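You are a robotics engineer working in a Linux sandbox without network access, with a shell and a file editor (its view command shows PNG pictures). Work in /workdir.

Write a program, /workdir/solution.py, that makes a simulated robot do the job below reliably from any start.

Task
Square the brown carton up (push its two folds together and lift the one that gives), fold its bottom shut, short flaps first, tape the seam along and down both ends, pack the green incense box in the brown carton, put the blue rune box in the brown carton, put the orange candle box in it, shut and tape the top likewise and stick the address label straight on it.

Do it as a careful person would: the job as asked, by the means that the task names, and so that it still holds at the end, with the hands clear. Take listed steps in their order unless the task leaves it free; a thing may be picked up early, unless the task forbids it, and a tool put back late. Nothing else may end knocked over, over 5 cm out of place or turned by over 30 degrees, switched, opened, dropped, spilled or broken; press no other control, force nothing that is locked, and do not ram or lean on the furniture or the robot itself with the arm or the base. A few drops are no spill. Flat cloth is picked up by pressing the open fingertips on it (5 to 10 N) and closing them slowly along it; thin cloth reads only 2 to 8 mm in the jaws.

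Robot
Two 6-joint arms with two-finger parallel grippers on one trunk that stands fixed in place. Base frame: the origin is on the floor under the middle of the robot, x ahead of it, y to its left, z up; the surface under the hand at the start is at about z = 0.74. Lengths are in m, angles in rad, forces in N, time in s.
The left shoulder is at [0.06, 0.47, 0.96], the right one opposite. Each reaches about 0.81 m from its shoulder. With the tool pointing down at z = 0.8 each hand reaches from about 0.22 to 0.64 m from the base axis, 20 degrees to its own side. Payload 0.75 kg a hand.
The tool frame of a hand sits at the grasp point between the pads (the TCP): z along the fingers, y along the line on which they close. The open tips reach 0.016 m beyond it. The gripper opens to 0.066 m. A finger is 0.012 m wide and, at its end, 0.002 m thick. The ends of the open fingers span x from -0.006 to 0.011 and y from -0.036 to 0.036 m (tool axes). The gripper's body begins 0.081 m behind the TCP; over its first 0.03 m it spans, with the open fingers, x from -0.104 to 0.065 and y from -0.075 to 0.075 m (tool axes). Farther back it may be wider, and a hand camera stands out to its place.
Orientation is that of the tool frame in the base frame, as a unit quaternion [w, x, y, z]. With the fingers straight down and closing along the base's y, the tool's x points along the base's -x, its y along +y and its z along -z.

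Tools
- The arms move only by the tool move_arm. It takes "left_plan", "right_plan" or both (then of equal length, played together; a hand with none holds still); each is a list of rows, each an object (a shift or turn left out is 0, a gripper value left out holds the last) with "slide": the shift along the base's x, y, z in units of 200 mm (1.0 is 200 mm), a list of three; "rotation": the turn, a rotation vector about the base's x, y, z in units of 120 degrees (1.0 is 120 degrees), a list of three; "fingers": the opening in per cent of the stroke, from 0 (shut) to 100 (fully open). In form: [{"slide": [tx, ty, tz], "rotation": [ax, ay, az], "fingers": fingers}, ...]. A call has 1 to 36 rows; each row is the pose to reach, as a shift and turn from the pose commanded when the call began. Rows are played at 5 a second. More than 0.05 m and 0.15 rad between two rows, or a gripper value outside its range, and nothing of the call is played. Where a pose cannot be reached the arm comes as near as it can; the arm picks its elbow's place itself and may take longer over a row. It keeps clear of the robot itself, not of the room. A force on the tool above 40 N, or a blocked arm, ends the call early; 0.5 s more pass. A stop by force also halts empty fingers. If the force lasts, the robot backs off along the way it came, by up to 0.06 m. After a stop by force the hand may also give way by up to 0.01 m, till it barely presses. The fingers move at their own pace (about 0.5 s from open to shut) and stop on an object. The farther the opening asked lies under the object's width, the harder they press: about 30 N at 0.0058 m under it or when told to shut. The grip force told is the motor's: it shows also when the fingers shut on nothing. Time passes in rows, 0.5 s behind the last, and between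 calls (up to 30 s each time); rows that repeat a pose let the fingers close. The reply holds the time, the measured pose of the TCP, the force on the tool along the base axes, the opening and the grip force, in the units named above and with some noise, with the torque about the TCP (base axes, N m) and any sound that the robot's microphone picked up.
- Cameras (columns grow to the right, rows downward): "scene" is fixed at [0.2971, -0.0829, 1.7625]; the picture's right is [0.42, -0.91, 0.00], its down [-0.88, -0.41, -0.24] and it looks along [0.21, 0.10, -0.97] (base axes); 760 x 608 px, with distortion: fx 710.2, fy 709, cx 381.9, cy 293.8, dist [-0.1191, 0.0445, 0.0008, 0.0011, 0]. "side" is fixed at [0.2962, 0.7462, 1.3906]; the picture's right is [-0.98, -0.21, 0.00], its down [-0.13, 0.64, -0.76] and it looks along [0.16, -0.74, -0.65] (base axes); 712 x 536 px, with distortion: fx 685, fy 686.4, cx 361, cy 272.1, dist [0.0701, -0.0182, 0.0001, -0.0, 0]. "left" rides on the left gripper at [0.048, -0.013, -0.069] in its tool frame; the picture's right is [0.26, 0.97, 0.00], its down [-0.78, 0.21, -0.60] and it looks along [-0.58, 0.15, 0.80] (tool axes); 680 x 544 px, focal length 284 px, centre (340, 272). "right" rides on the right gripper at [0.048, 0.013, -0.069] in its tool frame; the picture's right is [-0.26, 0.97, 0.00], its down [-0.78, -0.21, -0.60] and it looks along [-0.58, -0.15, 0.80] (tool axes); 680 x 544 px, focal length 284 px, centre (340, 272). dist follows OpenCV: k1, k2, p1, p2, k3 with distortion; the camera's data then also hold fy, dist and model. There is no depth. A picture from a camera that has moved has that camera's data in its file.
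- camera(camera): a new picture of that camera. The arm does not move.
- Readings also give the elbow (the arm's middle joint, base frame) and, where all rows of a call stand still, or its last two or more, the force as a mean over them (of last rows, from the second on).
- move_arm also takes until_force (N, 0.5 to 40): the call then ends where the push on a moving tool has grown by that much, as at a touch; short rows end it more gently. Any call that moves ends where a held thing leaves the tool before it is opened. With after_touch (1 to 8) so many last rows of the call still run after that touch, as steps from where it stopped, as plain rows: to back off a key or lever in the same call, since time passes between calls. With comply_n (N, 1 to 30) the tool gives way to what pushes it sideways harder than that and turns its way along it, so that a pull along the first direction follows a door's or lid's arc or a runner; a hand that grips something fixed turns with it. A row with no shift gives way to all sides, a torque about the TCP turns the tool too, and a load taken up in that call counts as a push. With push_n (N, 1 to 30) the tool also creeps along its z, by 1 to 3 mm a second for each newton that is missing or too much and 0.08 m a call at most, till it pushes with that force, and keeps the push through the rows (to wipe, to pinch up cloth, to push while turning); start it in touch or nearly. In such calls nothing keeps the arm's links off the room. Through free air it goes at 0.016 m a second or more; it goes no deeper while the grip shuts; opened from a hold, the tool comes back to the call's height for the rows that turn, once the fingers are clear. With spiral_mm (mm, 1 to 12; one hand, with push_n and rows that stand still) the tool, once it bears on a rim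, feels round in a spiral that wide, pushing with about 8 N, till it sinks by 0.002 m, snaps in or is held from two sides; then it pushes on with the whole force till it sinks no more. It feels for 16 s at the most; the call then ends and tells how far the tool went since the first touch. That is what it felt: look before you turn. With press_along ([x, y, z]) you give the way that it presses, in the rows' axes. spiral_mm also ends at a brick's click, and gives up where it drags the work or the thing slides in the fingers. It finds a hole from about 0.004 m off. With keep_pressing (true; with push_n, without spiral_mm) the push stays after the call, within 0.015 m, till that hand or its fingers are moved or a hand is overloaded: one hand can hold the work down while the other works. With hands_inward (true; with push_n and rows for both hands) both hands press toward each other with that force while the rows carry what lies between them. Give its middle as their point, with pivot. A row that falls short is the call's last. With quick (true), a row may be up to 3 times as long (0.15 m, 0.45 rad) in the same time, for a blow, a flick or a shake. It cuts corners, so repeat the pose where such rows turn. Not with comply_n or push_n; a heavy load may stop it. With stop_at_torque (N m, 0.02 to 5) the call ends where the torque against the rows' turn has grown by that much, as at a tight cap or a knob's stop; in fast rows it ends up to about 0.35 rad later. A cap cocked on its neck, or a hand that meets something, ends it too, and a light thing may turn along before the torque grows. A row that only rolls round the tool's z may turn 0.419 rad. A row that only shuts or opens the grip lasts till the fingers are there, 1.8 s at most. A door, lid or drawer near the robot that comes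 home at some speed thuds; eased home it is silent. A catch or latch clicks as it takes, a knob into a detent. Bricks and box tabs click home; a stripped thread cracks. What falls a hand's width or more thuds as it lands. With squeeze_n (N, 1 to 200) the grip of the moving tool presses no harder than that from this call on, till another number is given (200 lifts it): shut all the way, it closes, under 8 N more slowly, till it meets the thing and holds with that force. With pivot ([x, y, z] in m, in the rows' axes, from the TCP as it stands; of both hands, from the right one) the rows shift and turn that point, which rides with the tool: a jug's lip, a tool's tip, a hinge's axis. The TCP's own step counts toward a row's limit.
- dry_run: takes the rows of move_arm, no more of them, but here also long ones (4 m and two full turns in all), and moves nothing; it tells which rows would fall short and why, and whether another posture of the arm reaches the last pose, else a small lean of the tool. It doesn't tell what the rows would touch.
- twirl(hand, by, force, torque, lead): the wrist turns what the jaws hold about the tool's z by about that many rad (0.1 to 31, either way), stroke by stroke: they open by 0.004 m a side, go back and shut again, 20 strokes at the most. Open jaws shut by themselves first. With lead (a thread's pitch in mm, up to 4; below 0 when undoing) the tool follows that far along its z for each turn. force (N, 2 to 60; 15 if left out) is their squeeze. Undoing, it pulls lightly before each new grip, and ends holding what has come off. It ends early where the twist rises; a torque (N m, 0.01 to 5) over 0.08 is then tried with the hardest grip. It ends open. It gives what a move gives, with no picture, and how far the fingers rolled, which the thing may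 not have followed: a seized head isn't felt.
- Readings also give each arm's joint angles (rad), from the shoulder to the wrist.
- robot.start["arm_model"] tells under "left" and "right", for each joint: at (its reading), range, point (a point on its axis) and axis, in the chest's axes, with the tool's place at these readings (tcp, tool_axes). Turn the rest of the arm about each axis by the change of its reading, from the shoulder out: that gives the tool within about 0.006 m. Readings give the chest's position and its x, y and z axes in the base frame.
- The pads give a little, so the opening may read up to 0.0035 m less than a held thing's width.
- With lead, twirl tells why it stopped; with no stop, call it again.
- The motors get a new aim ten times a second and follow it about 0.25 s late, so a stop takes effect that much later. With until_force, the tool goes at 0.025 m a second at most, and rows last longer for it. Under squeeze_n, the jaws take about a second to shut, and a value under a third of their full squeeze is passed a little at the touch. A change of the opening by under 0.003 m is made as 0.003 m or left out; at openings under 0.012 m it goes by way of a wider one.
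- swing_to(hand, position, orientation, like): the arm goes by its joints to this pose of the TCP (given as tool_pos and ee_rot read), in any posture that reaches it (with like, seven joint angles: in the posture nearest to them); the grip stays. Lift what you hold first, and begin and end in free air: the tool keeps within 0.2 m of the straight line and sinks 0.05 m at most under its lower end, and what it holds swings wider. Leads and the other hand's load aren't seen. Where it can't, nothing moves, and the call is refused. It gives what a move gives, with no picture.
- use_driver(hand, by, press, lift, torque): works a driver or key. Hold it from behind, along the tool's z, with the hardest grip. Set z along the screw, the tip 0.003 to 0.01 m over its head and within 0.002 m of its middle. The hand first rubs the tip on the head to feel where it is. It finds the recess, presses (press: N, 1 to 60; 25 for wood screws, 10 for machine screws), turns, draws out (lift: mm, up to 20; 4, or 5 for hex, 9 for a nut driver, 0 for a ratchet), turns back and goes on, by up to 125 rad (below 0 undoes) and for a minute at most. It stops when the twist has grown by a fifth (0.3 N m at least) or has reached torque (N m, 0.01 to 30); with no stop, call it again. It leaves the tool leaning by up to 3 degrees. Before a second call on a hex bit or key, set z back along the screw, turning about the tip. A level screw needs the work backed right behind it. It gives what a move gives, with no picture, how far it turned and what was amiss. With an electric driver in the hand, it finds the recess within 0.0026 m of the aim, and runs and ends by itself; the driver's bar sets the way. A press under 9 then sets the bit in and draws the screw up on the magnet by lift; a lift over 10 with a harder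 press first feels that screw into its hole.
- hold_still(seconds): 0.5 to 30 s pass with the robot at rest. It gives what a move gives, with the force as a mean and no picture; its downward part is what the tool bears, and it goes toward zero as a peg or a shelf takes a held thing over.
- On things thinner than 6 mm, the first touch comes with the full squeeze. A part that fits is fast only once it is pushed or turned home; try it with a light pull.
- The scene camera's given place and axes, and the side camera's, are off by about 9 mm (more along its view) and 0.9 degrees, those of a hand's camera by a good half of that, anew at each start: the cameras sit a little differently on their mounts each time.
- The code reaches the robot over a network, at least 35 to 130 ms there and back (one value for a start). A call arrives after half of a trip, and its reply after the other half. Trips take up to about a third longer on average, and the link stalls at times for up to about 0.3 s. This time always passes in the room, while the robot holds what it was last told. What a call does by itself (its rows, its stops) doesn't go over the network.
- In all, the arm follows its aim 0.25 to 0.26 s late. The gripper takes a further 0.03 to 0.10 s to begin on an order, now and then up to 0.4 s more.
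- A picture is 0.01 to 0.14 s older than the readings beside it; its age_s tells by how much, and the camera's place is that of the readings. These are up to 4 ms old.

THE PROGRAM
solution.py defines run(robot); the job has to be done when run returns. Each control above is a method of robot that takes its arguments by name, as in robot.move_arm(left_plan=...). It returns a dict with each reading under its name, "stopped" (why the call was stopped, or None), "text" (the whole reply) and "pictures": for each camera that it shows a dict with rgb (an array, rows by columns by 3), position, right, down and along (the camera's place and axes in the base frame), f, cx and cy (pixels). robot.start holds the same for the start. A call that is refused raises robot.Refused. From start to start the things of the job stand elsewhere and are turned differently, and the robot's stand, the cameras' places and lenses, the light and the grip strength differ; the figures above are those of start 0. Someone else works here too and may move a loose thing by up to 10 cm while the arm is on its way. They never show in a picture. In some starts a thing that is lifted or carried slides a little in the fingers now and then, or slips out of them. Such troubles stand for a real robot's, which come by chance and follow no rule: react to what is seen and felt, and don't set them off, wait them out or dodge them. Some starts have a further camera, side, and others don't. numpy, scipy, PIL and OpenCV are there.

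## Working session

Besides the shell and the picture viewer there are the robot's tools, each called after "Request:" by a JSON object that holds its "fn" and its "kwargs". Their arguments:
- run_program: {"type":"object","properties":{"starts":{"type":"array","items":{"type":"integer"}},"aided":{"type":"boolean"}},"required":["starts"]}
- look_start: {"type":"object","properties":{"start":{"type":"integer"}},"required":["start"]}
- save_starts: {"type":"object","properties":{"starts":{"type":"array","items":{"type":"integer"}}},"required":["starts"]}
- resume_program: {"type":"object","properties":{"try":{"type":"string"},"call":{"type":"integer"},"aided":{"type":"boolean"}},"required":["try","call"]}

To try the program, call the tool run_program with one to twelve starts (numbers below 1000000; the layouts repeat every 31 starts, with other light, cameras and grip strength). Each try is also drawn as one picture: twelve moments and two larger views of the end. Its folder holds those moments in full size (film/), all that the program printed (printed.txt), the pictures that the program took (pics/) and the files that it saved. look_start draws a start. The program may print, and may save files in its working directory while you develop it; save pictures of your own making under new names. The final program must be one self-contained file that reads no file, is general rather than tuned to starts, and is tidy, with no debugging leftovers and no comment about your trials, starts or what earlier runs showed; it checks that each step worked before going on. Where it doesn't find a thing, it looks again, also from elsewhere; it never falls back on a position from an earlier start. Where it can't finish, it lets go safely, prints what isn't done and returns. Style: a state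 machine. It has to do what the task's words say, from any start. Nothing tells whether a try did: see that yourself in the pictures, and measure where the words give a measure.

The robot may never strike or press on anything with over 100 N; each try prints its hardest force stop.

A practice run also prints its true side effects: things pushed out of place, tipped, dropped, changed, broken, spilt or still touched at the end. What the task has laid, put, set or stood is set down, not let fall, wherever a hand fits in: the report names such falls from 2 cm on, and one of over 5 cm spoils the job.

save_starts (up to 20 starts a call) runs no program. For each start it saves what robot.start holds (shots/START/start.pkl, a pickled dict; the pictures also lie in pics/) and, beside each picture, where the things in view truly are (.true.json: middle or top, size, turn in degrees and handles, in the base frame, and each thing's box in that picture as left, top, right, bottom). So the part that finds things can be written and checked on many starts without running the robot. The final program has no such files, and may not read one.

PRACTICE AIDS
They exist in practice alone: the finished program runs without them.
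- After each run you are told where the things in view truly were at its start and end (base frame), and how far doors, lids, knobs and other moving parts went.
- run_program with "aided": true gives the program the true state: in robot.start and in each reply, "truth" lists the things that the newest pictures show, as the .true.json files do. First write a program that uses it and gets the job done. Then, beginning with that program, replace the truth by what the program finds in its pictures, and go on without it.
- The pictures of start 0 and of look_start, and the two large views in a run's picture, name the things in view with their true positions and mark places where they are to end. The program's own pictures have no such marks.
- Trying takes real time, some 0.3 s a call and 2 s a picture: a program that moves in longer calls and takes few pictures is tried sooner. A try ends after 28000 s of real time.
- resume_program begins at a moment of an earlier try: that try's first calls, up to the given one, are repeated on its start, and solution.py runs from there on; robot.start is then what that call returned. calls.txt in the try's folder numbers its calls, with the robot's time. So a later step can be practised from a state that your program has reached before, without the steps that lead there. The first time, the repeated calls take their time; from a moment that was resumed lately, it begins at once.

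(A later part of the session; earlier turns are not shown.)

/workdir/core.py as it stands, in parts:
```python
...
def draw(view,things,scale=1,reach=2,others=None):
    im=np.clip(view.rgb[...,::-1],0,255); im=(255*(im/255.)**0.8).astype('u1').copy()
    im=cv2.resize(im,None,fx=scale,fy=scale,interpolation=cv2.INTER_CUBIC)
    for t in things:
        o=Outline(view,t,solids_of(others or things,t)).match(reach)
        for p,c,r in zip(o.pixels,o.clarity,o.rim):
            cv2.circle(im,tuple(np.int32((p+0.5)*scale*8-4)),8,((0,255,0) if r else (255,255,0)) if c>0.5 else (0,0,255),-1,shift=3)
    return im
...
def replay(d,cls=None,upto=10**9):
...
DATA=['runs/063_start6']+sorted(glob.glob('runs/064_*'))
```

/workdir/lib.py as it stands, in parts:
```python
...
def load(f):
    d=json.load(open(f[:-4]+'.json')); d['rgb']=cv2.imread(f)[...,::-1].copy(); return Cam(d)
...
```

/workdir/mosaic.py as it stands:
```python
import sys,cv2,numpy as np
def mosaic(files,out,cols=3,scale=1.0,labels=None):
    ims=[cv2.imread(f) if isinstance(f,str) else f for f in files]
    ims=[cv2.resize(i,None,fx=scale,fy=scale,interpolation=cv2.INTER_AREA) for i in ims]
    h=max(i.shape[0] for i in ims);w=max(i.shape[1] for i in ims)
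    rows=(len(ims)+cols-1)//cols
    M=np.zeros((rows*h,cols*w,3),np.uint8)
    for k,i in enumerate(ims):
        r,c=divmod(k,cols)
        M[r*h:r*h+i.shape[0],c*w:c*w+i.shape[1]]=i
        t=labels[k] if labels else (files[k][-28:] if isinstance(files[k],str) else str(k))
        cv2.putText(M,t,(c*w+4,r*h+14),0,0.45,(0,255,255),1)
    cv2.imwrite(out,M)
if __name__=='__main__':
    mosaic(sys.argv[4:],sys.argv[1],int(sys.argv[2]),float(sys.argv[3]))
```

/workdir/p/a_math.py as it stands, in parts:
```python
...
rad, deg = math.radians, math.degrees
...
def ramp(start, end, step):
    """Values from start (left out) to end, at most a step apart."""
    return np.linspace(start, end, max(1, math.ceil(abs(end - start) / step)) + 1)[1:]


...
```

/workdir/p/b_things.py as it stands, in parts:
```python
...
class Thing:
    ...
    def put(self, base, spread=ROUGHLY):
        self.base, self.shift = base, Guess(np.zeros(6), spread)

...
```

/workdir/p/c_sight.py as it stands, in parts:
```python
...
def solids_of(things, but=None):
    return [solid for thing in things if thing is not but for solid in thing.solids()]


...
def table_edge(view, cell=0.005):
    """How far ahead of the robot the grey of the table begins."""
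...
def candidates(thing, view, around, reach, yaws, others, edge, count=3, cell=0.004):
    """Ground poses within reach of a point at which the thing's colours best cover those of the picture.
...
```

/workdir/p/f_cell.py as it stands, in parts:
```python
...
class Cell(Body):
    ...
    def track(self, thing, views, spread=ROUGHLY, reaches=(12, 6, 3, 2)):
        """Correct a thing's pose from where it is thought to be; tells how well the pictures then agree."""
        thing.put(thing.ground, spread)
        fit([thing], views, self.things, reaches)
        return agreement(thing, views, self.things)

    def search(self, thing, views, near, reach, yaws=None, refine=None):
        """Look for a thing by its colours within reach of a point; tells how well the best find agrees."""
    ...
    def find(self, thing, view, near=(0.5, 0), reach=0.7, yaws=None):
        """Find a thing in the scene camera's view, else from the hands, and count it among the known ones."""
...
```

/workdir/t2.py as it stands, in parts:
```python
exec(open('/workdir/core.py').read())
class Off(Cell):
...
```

```bash
cd /workdir; for f in ex/cl.py ex/cl2.py ex/pk.py ex/lb.py ex/e39.py ex/e40.py src/dbg.py; do echo "#### $f"; cat $f; done; grep -n "def " src/b_motion.py src/a_math.py src/c_things.py
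```

```text
#### ex/cl.py
def clamp_pose(a,az,gam=42,at=(0,0),out=0.0):
    """in a frame at the walls' centre, x to the left, y to the robot, z up; az>0: wrist toward the robot"""
    return at_pt(vec(a.side*(0.1135+out),at[0],at[1]),Rx(-rad(az))@aim(180 if a.side>0 else 0,90-gam),FC)
def clamp(b,K0,K1,az,at=(0,0),N=8,lift=0.006,half=None,gam=42):
    L,R=b.left,b.right; A=(L,R)
    def P(a,K,out=0): return K@clamp_pose(a,az[a.hand],gam,at,out)
    def mid(u):
        K=K0.toward(K1,u)
        if half is not None:
            low=min((K.R@vec(0,y,z))[2] for y in half[0] for z in half[1]); K.p[2]=0.74-low
        return K.moved(Z*lift)
    for a in A:
        q=branch(a,[P(a,K0,0.04).moved(Z*0.08),P(a,K0),P(a,mid(0.5)),P(a,K1),P(a,K1,0.04).moved(Z*0.08)]); s=b.joint_path(a,q); s[0].opening=0.066; b.play({a:s})
    b.go({a:P(a,K0,0.02) for a in A}); b.settle(L,R); cam(b,'side')
    def do(seq,name): pushes(b,{a:[(P(a,K),-K.R@X*a.side*f+Z*0.5*f/N,FC) for K,f in seq] for a in A}); cam(b,'side','scene'); log(name,st(L),'|',st(R)); true_carton(b)
    b.go({a:P(a,K0) for a in A},0.006)
    do([(K0,N*i/4) for i in range(1,5)],'squeeze')
    n=max(6,int(K0.gap(K1)[1]/0.16))
    do([(K0.toward(mid(0),u),N) for u in(0.5,1)]+[(mid(u),N) for u in np.linspace(0,0.5,n+1)[1:]],'half')
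    do([(mid(u),N) for u in np.linspace(0.5,1,n+1)[1:]]+[(mid(1).toward(K1,u),N) for u in(0.4,0.7,1)],'down')
    do([(K1,N*i/4) for i in range(3,-1,-1)],'ease')
    b.go({a:P(a,K1,0.02) for a in A},0.008)
    b.go({a:P(a,K1,0.045).moved(Z*0.12) for a in A}); cam(b,'side','scene'); true_carton(b)
#### ex/cl2.py
def tip_over(b,K0,K1,az=50,at=(0.03,0.01),N=7,gam=15):
    L,R=b.left,b.right; A=(L,R)
    def P(a,K,out=0): return K@clamp_pose(a,az,gam,at,out)
    def mid(u):
        K=K0.toward(K1,u); low=min((K.R@vec(0,y,z))[2] for y in (-0.0785,0.0785) for z in (-0.1265,0.054)); K.p[2]=0.74-low+0.012
        return K
    for a in A:
        q=branch(a,[P(a,K0,0.03).moved(Z*0.08),P(a,K0),P(a,mid(0.5)),P(a,K1),P(a,K1,0.03).moved(Z*0.08)]); s=b.joint_path(a,q); s[0].opening=0.066; b.play({a:s})
    b.go({a:P(a,K0,0.02) for a in A}); b.settle(L,R); cam(b,'side')
    def do(seq,name): pushes(b,{a:[(P(a,K),-K.R@X*a.side*f+Z*0.5*f/N,FC) for K,f in seq] for a in A}); cam(b,'side','scene'); log(name,st(L),'|',st(R)); true_carton(b)
    b.go({a:P(a,K0) for a in A},0.006)
    do([(K0,N*i/4) for i in range(1,5)],'squeeze')
    do([(K0.toward(mid(0),u),N) for u in(0.5,1)]+[(mid(u),N) for u in np.linspace(0,0.5,9)[1:]],'half')
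    do([(mid(u),N) for u in np.linspace(0.5,1,9)[1:]]+[(mid(1).toward(K1,u),N) for u in(0.4,0.7,1)],'down')
    do([(K1,N*i/4) for i in range(3,-1,-1)],'ease')
    b.go({a:P(a,K1,0.02) for a in A},0.008)
    b.go({a:P(a,K1,0.035).moved(Z*0.12) for a in A}); cam(b,'side','scene'); true_carton(b)
#### ex/pk.py
MID=vec(0.004,0,0.016)
def swing_long(b,U,f0,f1,r=0.058):
    """both long flaps at once, outward if f1<f0"""
    L,R=b.left,b.right; A=(L,R); way=np.sign(f1-f0)
    def at(a,f,F=0.0):
        t=rad(f); s=-a.side; off=way*0.004
        p=vec(a.side*0.004,s*(0.07675-r*math.sin(t)+off*math.cos(t)),0.0008+r*math.cos(t)+off*math.sin(t)); n=way*vec(0,-s*math.cos(t),-math.sin(t))
        Rt=aim(180,40) if a is L else aim(0,40)
        return at_pt(U@p,U.R@Rt,MID),U.R@n*F,MID
    s0=f0-way*18
    for a in A:
        q=branch(a,[at(a,s0)[0].moved(Z*0.045),at(a,f0)[0],at(a,f1)[0]]); st_=b.joint_path(a,q); st_[0].opening=0; b.play({a:st_})
    b.go({a:at(a,s0)[0] for a in A}); b.settle(L,R); cam(b,'side','scene')
    pushes(b,{a:[at(a,f,np.interp(abs(f-s0),[14,24,80],[0,1.5,3.5])) for f in np.linspace(s0,f1,int(abs(f1-s0)/6)+2)[1:]] for a in A}); rep(b,'at'); cam(b,'side'); true_carton(b)
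    pushes(b,{a:[at(a,f,0) for f in np.linspace(f1,f1-way*55,9)[1:]] for a in A})
    b.go({a:[a.aim.moved(Z*0.06),a.aim.moved(Z*0.1+U.R@X*a.side*0.12)] for a in A}); cam(b,'side','scene'); true_carton(b)
def boxpose(b,n):
    t=b.truth[n]; return flat_pose(t['centre'][0],t['centre'][1],rad(t['yaw']),t['centre'][2])
def pack(b,a,U,name,B,h,w,at,lean,tilt,off=0.0):
    """B: box frame, x along its length"""
    best_=None
    for flip in(0,180):
        g=Pose(R=Rz(rad(flip)))@at_pt(vec(off,0,h/2-0.016),aim(0,lean),MID)
        P=U@Pose((at[0],at[1],-0.0965+h/2+0.003+w/2*abs(math.sin(rad(tilt)))),Rx(rad(tilt))@Rz(rad(180 if a.side>0 else 0)-rad(flip)))
        s=max([slack(q) for q in ik(a.hand,B@g)]+[-1]); log(flip,s)
        if best_ is None or s>best_[0]: best_=(s,g,P)
    _,g,P=best_; T=B@g
    q=branch(a,[T.moved(Z*0.15),T]); st_=b.joint_path(a,q); st_[0].opening=0.066; b.play({a:st_})
    b.go({a:T.moved(Z*0.03)}); b.settle(a); b.go({a:T},0.008); log(st(a)); b.grip(a,0); log(st(a))
    b.go({a:T.moved(Z*0.22)}); T=P@g
    H=Pose(T.p+Z*0.21+U.R@X*a.side*0.03,rv(U.R@Y*a.side*0.2)@T.R); M=Pose(T.p+Z*0.09,rv(U.R@Y*a.side*0.05)@T.R); q=branch(a,[H,M,T]); b.play({a:b.joint_path(a,q)}); b.go({a:M}); b.settle(a); b.go({a:T},0.01); log(st(a)); cam(b,'side','scene'); true_carton(b); log(b.truth[name])
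    b.grip(a,w+0.008); b.go({a:[M,H]},0.02); jgo(b,a,at_tip(vec(0.35,0.28*a.side,1.02),aim(-50*a.side,10))); cam(b,'side','scene'); true_carton(b)
    t=b.truth[name]; log(name in b.live,U.inv()@t['centre'],t['yaw'],t['tilt'])
#### ex/lb.py
def lab(b):
    t=b.truth['address label']; return f"label{'=' if 'address label' in b.live else '~'} {t['centre']} size {t['size']} yaw {t['yaw']} tilt {t['tilt']} z {t['foot_top_z']} "+str({k:v for k,v in t.items() if k not in('name','centre','size','yaw','tilt','foot_top_z','box')})
def lpose(F,x,z,pitch,roll=90): return at_pt(F@vec(x,0,z),F.R@aim(0,90-pitch,roll),TIP)
#### ex/e39.py
def run(robot):
    b=carry_on(robot); L,R=b.left,b.right; A=(L,R)
    b.go({a:a.aim.moved(Z*0.14) for a in A})
    jgo(b,R,at_tip(vec(0.45,-0.2,1.05),aim(60,40)))
    F=flat_pose(0.622,0.315,rad(9),0.824)
    for roll in(90,-90): log([np.degrees(q).round() for q in ik('left',lpose(F,-0.045,0,30,roll))])
    q=branch(L,[lpose(F,-0.09,0.14,40),lpose(F,-0.075,0,30),lpose(F,-0.045,0,30),lpose(F,-0.09,0.15,30)]); b.swing(L,q)
    b.go({L:[lpose(F,-0.08,0.03,30),lpose(F,-0.07,0,30)]},opening=0.02); b.settle(L); cam(b,'side','left')
    b.go({L:lpose(F,-0.044,0,30)},0.006); log(st(L)); cam(b,'side','left'); b.grip(L,0); log(st(L),L.squeeze); cam(b,'side','left'); log(lab(b))
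    for x,z in((-0.044,0.012),(-0.046,0.03),(-0.05,0.06),(-0.06,0.1),(-0.09,0.15)):
        b.go({L:lpose(F,x,z,30)},0.005); cam(b,'side','scene'); log(st(L)); log(lab(b))
    cam(b,'left')
    save(b)
#### ex/e40.py
def run(robot):
    b=carry_on(robot); L,R=b.left,b.right; A=(L,R)
    cam(b,'side','scene'); U=upframe(true_carton(b))
    F=U@flat_pose(0,0.028,math.pi,0.0035)
    def r_(n): 
        cam(b,'side'); log(n,st(L)); t=b.truth['address label']; log('   ',np.round((F.inv()@t['centre'])*1e3),'yaw',round(t['yaw']-deg(U.yaw)+90,1),'tilt',t['tilt'],t['foot_top_z'],'address label' in b.live)
    def rp(x,z,f=0,y=0): return at_pt(F@vec(x,y,z),F.R@aim(180,45),RC),-Z*f,RC
    q=branch(L,[lpose(F,-0.02,0.1,30),lpose(F,-0.044,0.012,30)]); b.play({L:b.joint_path(L,q)}); b.settle(L); r_('over')
    b.go({L:lpose(F,-0.02,0.068,30)},0.006); r_('touch')
    for z in(0.05,0.03,0.013):
        b.go({L:lpose(F,0.057-math.sqrt(0.1**2-z*z),z,30)},0.004); r_('z %.3f'%z)
    q=branch(R,[rp(0.06,0.05)[0],rp(0.04,0)[0]]); s=b.joint_path(R,q); s[0].opening=0; b.play({R:s}); b.settle(R)
    pushes(b,{R:[rp(0.04,z,f) for z,f in((0.03,0),(0.015,0),(0.006,0),(0,0),(0,3),(0,6),(0,6))]}); r_('pressed')
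    pushes(b,{R:[rp(x,0,6) for x in np.linspace(0.04,0.0,6)]}); r_('wiped')
    b.grip(L,0.012); r_('open'); b.go({L:lpose(F,-0.075,0.016,30)},0.005); r_('back'); b.go({L:lpose(F,-0.16,0.08,30)}); r_('away')
    pushes(b,{R:[rp(x,0,6) for x in np.linspace(0.0,-0.052,8)]}); r_('wiped')
    b.go({R:[rp(-0.05,0.03)[0],rp(0.12,0.1)[0]]}); r_('done'); b.wait(5); r_('later'); true_carton(b)
    b.play({L:[Step(L.goal,0.066)]}); look_at(b,L,F@vec(-0.12,-0.1,0.09),F@vec(0,0,0),-Z)
    save(b)
#### src/dbg.py


# ---- debugging aids (experiments only)
import pickle
np.set_printoptions(precision=4, suppress=True, linewidth=170)
_LOG = open('log.txt', 'w')
def log(*a): print(*a, file=_LOG); _LOG.flush()
_call = Body.call
def _dcall(self, name, **kw):
    if not hasattr(self, 'rec'): self.rec = []; self.truth = {t['name']: t for t in self.robot.start.get('truth', [])}; self.live = set()
    r = _call(self, name, **kw)
    for t in r.get('truth', []): self.truth[t['name']] = t
    self.live = {t['name'] for t in r.get('truth', [])}
    self.rec.append((name, kw, {k: v for k, v in r.items() if k != 'pictures'}, {h: (a.sent.p, a.sent.R, a.goal, a.offsets, a.asked) for h, a in self.arms.items()}))
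    if r.get('stopped'): log(len(self.rec), 'STOP', r['stopped'][:150])
    for k in r:
        if 'reach' in k or 'sound' in k or 'hear' in k or 'micro' in k: log(len(self.rec), k, r[k])
    return r
Body.call = _dcall
def save(b): pickle.dump(b.rec, open('rec.pkl', 'wb'))
def cam(b, *cs):
    for c in cs: p = b.call('camera', camera=c)['pictures'][c]
    return p
def st(a):
    return f"{a.hand[0]} tip={np.round(a.tip*1000).astype(int)} err={np.round((a.tip-a.aim@TIP)*1000,1)} rot={np.round(np.degrees(lg(a.pose.R@a.aim.R.T)),1)} F={np.round(a.force)} w={a.width*1000:.1f}"
def cart(b):
    T = b.truth; s = f'#{len(b.rec)} '
    if 'brown carton' in T: t = T['brown carton']; s += f"C{'=' if 'brown carton' in b.live else '~'}{t['centre']} yaw {t['yaw']} tilt {t['tilt']} "
    for n, t in sorted(T.items()):
        if 'now' in t and n in b.live and (abs(t['now']) > 1.5) and n!='brown carton back wall': s += ''.join(w[0] for w in n.split()[2:]) + '=' + str(int(t['now'])) + ' '
    return s
def best(arm, pose):
    c = [q for q in ik(arm.hand, pose) if slack(q) > 0.02]
    return min(c, key=lambda q: np.abs(q - arm.goal).sum())
def jgo(b, arm, pose): return b.play({arm: b.joint_path(arm, best(arm, pose))})
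OFF6 = {'left': np.radians([1.3, 1., -1.3, -3.6, 0.3, -1.3]), 'right': np.radians([0.5, 0.1, 0, -1.7, 0.5, -5.6])}
def begin(robot, sync=True):
    b = Body(robot)
    for h, a in b.arms.items(): a.offsets = OFF6[h]; a.goal = a.q
    if sync:
        for a in b.arms.values(): b.swing(a, a.q + vec(0, -0.03, 0, 0, 0, 0))
    else:
        for a in b.arms.values():
            a.asked=a.read + sag_and_friction(a.hand, a.read)[0]; a.sent = fk(a.hand, a.asked)
        b.wait()
    return b
def touch(b, arms):
    """lower onto the table, give the height error"""
    pass
def gun_true(b):
    t=b.truth['red tape gun']; return f"gun{'=' if 'red tape gun' in b.live else '~'} {t['centre']} yaw {t['yaw']} tilt {t['tilt']} h {t['handles'][0]} z {t['foot_top_z']}"
def names(b): return [t for n,t in b.truth.items() if n in b.live and not any(k in n for k in('carton','box','board','cloth','feeder','label','gun'))]
def branch(arm,poses):
    """first posture from which the whole path can be followed best"""
    out=[]
    for q0 in ik(arm.hand,poses[0]):
        q=q0; s=slack(q); e=0
        for a,c in zip(poses,poses[1:]):
            for p in line(a,c,0.03):
                q=follow(arm.hand,q,p); s=min(s,slack(q)); g=fk(arm.hand,q).gap(p); e=max(e,g[0]+0.2*g[1])
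        out.append((min(s,0.25)-100*max(0,e-0.001)-0.02*np.abs(q0-arm.goal).sum(),s,e,q0,q))
    out.sort(key=lambda x:-x[0]); log(arm.hand,'branch slack %.2f err %.4f'%out[0][1:3],np.degrees(out[0][3]).round(),np.degrees(out[0][4]).round())
    return out[0][3]
def true_carton(b,quiet=False):
    T={n:b.truth[n] for n in b.live}; th=None; flaps={}; pts={}
    for n,t in T.items():
        w=n.split()
        if n=='brown carton': pts['front']=t['centre']
        elif n.startswith('brown carton') and w[-1]=='wall': pts[w[2]]=t['centre']; th=180-t['now'] if w[2]=='back' else t['now']
        elif n.startswith('brown carton') and w[-1]=='flap': k=(w[2],1 if w[3]=='top' else -1); flaps[k]=t['now']; pts[k]=t['centre']
    old=getattr(b,'tc',None)
    if th is None: th=old.skew if old else 90
    if old: flaps={**old.flaps,**flaps}
    if len(pts)<3: log('carton not seen'); return old
    c=Carton(Pose(),th,flaps); P=c.plates(); a=np.array([P[k].pose.p for k in pts]); d=np.array(list(pts.values()))
    R=Rotation.align_vectors(d-d.mean(0),a-a.mean(0))[0].as_matrix(); c.pose=Pose(d.mean(0)-R@a.mean(0),R); b.tc=c
    if not quiet: log(f"#{len(b.rec)} TC {np.round(c.pose.p*1e3)} head {deg(c.pose.yaw):.1f} z {np.round(R[:,2],2)} skew {th:.1f} rms {np.abs(c.pose@a-d).max()*1e3:.1f}",' '.join(f"{k[0][0]}{'bt'[k[1]>0]}{'=' if k in pts else '~'}{v:.0f}" for k,v in sorted(flaps.items(),key=lambda x:(x[0][1],x[0][0])) if abs(v)>2))
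    return c
def camT(hand):
    s=SIDE[hand]; M=np.column_stack([[0.26*s,0.97,0],[-0.78,0.21*s,-0.60],[-0.58,0.15*s,0.80]]); u,_,vt=np.linalg.svd(M)
    return Pose((0.048,-0.013*s,-0.069),u@vt)
def look_at(b,a,eye,target,down):
    z=unit(np.asarray(target)-eye); R=axes_from(z,np.cross(down,z)); jgo(b,a,Pose(eye,R)@camT(a.hand).inv()); b.settle(a); return cam(b,a.hand)
def carry_on(robot,loads={},presses={}):
    """go on from a resumed moment without moving the arms"""
    b=Body(robot)
    for h,a in b.arms.items():
        a.offsets=OFF6[h]; a.goal=a.q; a.load=loads.get(h); a.sent=Pose(*SENT[h][:2]); a.goal=np.array(SENT[h][2]); a.asked=follow(h,a.read,a.sent)
    return b
src/b_motion.py:12:    def __init__(self, hand):
src/b_motion.py:23:    def take(self, reply):
src/b_motion.py:30:    def restart(self, reply):
src/b_motion.py:36:    def q(self):
src/b_motion.py:40:    def pose(self):
src/b_motion.py:44:    def aim(self):
src/b_motion.py:48:    def tip(self):
src/b_motion.py:51:    def command(self, q, push=None):
src/b_motion.py:66:    def __init__(self, q, opening=None, push=None):
src/b_motion.py:70:def line(start, end, step):
src/b_motion.py:77:def rows_between(hand, start, end):
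src/b_motion.py:88:def at_tip(point, R):
src/b_motion.py:98:    def __init__(self, robot):
src/b_motion.py:107:    def call(self, name, **arguments):
src/b_motion.py:115:    def swing(self, arm, q):
src/b_motion.py:124:    def play(self, plans, **options):
src/b_motion.py:153:    def steps(arm, poses, opening=None, push=None):
src/b_motion.py:160:    def trace(self, paths, opening=None, **options):
src/b_motion.py:164:    def go(self, targets, step=0.03, opening=None, **options):
src/b_motion.py:176:    def settle(self, *arms, within=0.0012, tries=3):
src/b_motion.py:190:    def grip(self, arm, opening, **options):
src/b_motion.py:193:    def wait(self, seconds=0.5):
src/b_motion.py:196:    def joint_path(self, arm, q):
src/a_math.py:15:def vec(*a):
src/a_math.py:19:def norm(v):
src/a_math.py:23:def unit(v):
src/a_math.py:27:def wrap(a):
src/a_math.py:31:def rv(v):
src/a_math.py:36:def lg(R):
src/a_math.py:45:def Rx(a):
src/a_math.py:50:def Ry(a):
src/a_math.py:55:def Rz(a):
src/a_math.py:60:def from_quat(q):
src/a_math.py:64:def to_quat(R):
src/a_math.py:68:def axes_from(z, x_hint):
src/a_math.py:78:    def __init__(self, p=(0, 0, 0), R=None):
src/a_math.py:82:    def __matmul__(self, other):
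src/a_math.py:87:    def inv(self):
src/a_math.py:90:    def moved(self, shift):
src/a_math.py:93:    def toward(self, other, t):
src/a_math.py:96:    def gap(self, other):
src/a_math.py:100:    def yaw(self):
src/a_math.py:104:def flat_pose(x, y, yaw, z=0.0):
src/a_math.py:111:def aim(heading, lean, roll=0.0):
src/a_math.py:127:def shoulder(hand):
src/a_math.py:131:def chain(hand, q):
src/a_math.py:145:def fk(hand, q):
src/a_math.py:149:def jacobian(hand, q):
src/a_math.py:154:def ik(hand, pose):
src/a_math.py:169:def slack(q):
src/a_math.py:174:def follow(hand, q, pose):
src/a_math.py:188:def gravity_torque(hand, q):
src/a_math.py:201:def sag_and_friction(hand, q):
src/c_things.py:15:    def __init__(self, pose, size, name=""):
src/c_things.py:18:    def distance(self, points):
src/c_things.py:23:    def corners(self):
src/c_things.py:30:    def __init__(self, pose, skew=90.0, flaps=None):
src/c_things.py:34:    def wall_frames(self):
src/c_things.py:42:    def plates(self):
```

View /workdir/start0/pics/000_side.png

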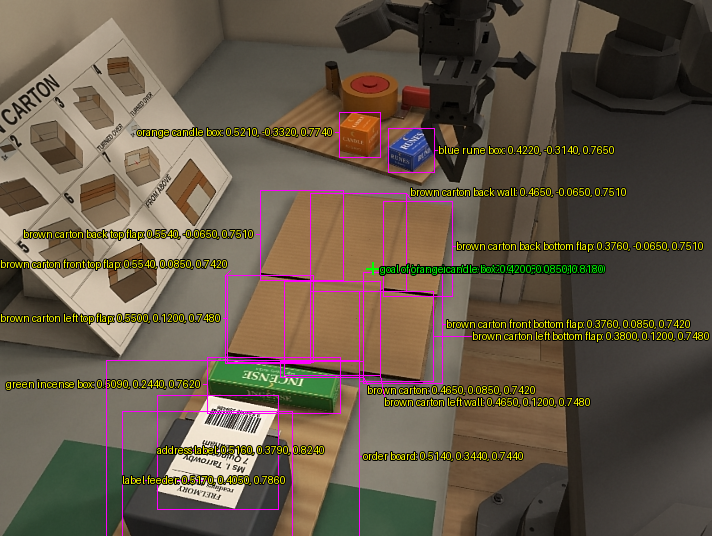

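```bash
cd /workdir; ls runs | tail -15; cat runs/063_start6/calls.txt | head -8; ls runs/063_start6; python3 - <<'E'
import json
d=json.load(open('shots/6/pics/000_scene.true.json'))
for t in d['things']: print({k:v for k,v in t.items() if k!='box'})
E
```

```text
059_start6
060_start6
061_start6
062_start6
063_start6
064_start31
064_start32
064_start34
064_start36
064_start40
064_start44
064_start48
064_start53
064_start56
064_start59
1 1.0 s swing_to
2 1.8 s swing_to
3 5.5 s move_arm
4 8.9 s move_arm
5 8.9 s camera
6 11.8 s move_arm
7 11.9 s camera
8 13.5 s move_arm
calls.txt
film
film.png
log.txt
pics
printed.txt
rec.pkl
solution.py
{'name': 'brown carton', 'centre': [0.465, 0.035, 0.742], 'size': [0.22, 0.101, 0.004], 'yaw': -90.0, 'tilt': 0, 'foot_top_z': [0.74, 0.743]}
{'name': 'green incense box', 'centre': [0.488, 0.293, 0.762], 'size': [0.15, 0.036, 0.026], 'yaw': -78.0, 'tilt': 0, 'foot_top_z': [0.749, 0.775]}
{'name': 'brown carton inside', 'top': [0.42, 0.035, 0.818], 'size': [0.208, 0.138], 'yaw': -90.0}
{'name': 'blue rune box', 'centre': [0.417, -0.432, 0.765], 'size': [0.085, 0.052, 0.032], 'yaw': -78.0, 'tilt': 0, 'foot_top_z': [0.749, 0.781]}
{'name': 'orange candle box', 'centre': [0.508, -0.388, 0.774], 'size': [0.055, 0.055, 0.05], 'yaw': -67.0, 'tilt': 0, 'foot_top_z': [0.749, 0.799]}
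{'name': 'address label', 'centre': [0.622, 0.315, 0.824], 'size': [0.076, 0.114, 0.0], 'yaw': -81.0, 'tilt': 0, 'foot_top_z': [0.823, 0.825]}
{'name': 'brown carton back bottom flap', 'centre': [0.376, -0.115, 0.751], 'handles': [[0.346, -0.151, 0.751]], 'moves': 'turns', 'axis': [0.0, -1.0, 0.0], 'pivot': [0.414, -0.115, 0.751], 'now': 0.0, 'shut_open': [90.0, 0.0]}
{'name': 'brown carton left bottom flap', 'centre': [0.38, 0.07, 0.748], 'handles': [[0.35, 0.046, 0.749]], 'moves': 'turns', 'axis': [0.0, -1.0, 0.03], 'pivot': [0.418, 0.07, 0.748], 'now': 0.0, 'shut_open': [90.0, 0.0]}
{'name': 'brown carton front bottom flap', 'centre': [0.376, 0.035, 0.742], 'handles': [[0.346, 0.071, 0.742]], 'moves': 'turns', 'axis': [0.0, 1.0, 0.0], 'pivot': [0.414, 0.035, 0.742], 'now': 0.0, 'shut_open': [90.0, 0.0]}
{'name': 'brown carton back wall', 'centre': [0.465, -0.115, 0.751], 'moves': 'turns', 'axis': [-1.0, 0.0, 0.0], 'pivot': [0.465, -0.225, 0.749], 'now': 178.0, 'shut_open': [90.0, 0.0]}
{'name': 'brown carton left wall', 'centre': [0.465, 0.07, 0.748], 'moves': 'turns', 'axis': [-1.0, 0.0, 0.0], 'pivot': [0.465, -0.005, 0.749], 'now': 2.0, 'shut_open': [90.0, 0.0]}
{'name': 'brown carton left top flap', 'centre': [0.55, 0.07, 0.748], 'handles': [[0.58, 0.07, 0.748]], 'moves': 'turns', 'axis': [0.0, 1.0, -0.03], 'pivot': [0.512, 0.07, 0.748], 'now': 0.0, 'shut_open': [90.0, 0.0]}
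{'name': 'brown carton back top flap', 'centre': [0.554, -0.115, 0.751], 'handles': [[0.584, -0.115, 0.751]], 'moves': 'turns', 'axis': [0.0, 1.0, 0.0], 'pivot': [0.516, -0.115, 0.751], 'now': 0.0, 'shut_open': [90.0, 0.0]}
{'name': 'brown carton front top flap', 'centre': [0.554, 0.035, 0.742], 'handles': [[0.584, 0.035, 0.742]], 'moves': 'turns', 'axis': [0.0, -1.0, 0.0], 'pivot': [0.516, 0.035, 0.742], 'now': 0.0, 'shut_open': [90.0, 0.0]}
{'name': 'order board', 'centre': [0.587, 0.309, 0.744], 'size': [0.19, 0.26, 0.009], 'yaw': -81.0, 'tilt': 0, 'foot_top_z': [0.74, 0.749]}
```

```bash
cd /workdir; export OMP_NUM_THREADS=1 OPENBLAS_NUM_THREADS=1; cat > t6.py <<'E'
exec(open('/workdir/core.py').read())
b,V,T=replay(DATA[10],Cell,upto=8); v=V[0]; b.edge=table_edge(v)
for th in b.boxes+[b.feeder]: b.find(th,v)
g=b.gun
print(T.get('red tape gun'))
for score,ground in candidates(g,v,(0.5,0),0.7,ramp(0,g.symmetry,rad(8)),solids_of(b.things),b.edge,count=5):
    g.put(ground); s=b.track(g,[v]); print(round(score,2),round(s,2),ground.p,deg(ground.yaw),g.ground.p,deg(g.ground.yaw))
print(b.search(g,[v],(0.5,0),0.7))
cv2.imwrite('v/m.png',draw(v,b.things+[g],1.3))
E
rm -f v/m.png; python3 t6.py
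```

```text
{'name': 'red tape gun', 'centre': [0.44, -0.478, 0.778], 'size': [0.307, 0.125, 0.058], 'yaw': 100.0, 'tilt': 0, 'foot_top_z': [0.749, 0.807], 'handles': [[0.473, -0.567, 0.778]]}
0.26 0.13 [ 0.8051 -0.652   0.    ] 176.0 [ 0.8062 -0.6574  0.    ] 176.00139300773404
0.26 0.0 [0.6901 0.6846 0.    ] 16.0 [0.6875 0.6836 0.    ] 15.488446297353496
0.25 0.03 [ 0.2129 -0.3275  0.    ] 88.0 [ 0.2195 -0.3238  0.    ] 88.05143310787034
0.24 0.09 [ 0.2132 -0.3308  0.    ] -23.999999999999996 [ 0.2205 -0.324   0.    ] -24.000115282573766
0.24 0.99 [ 0.4642 -0.3301  0.    ] 96.00000000000001 [ 0.4496 -0.3275  0.    ] 100.37025574821914
0.12655065255652315
```

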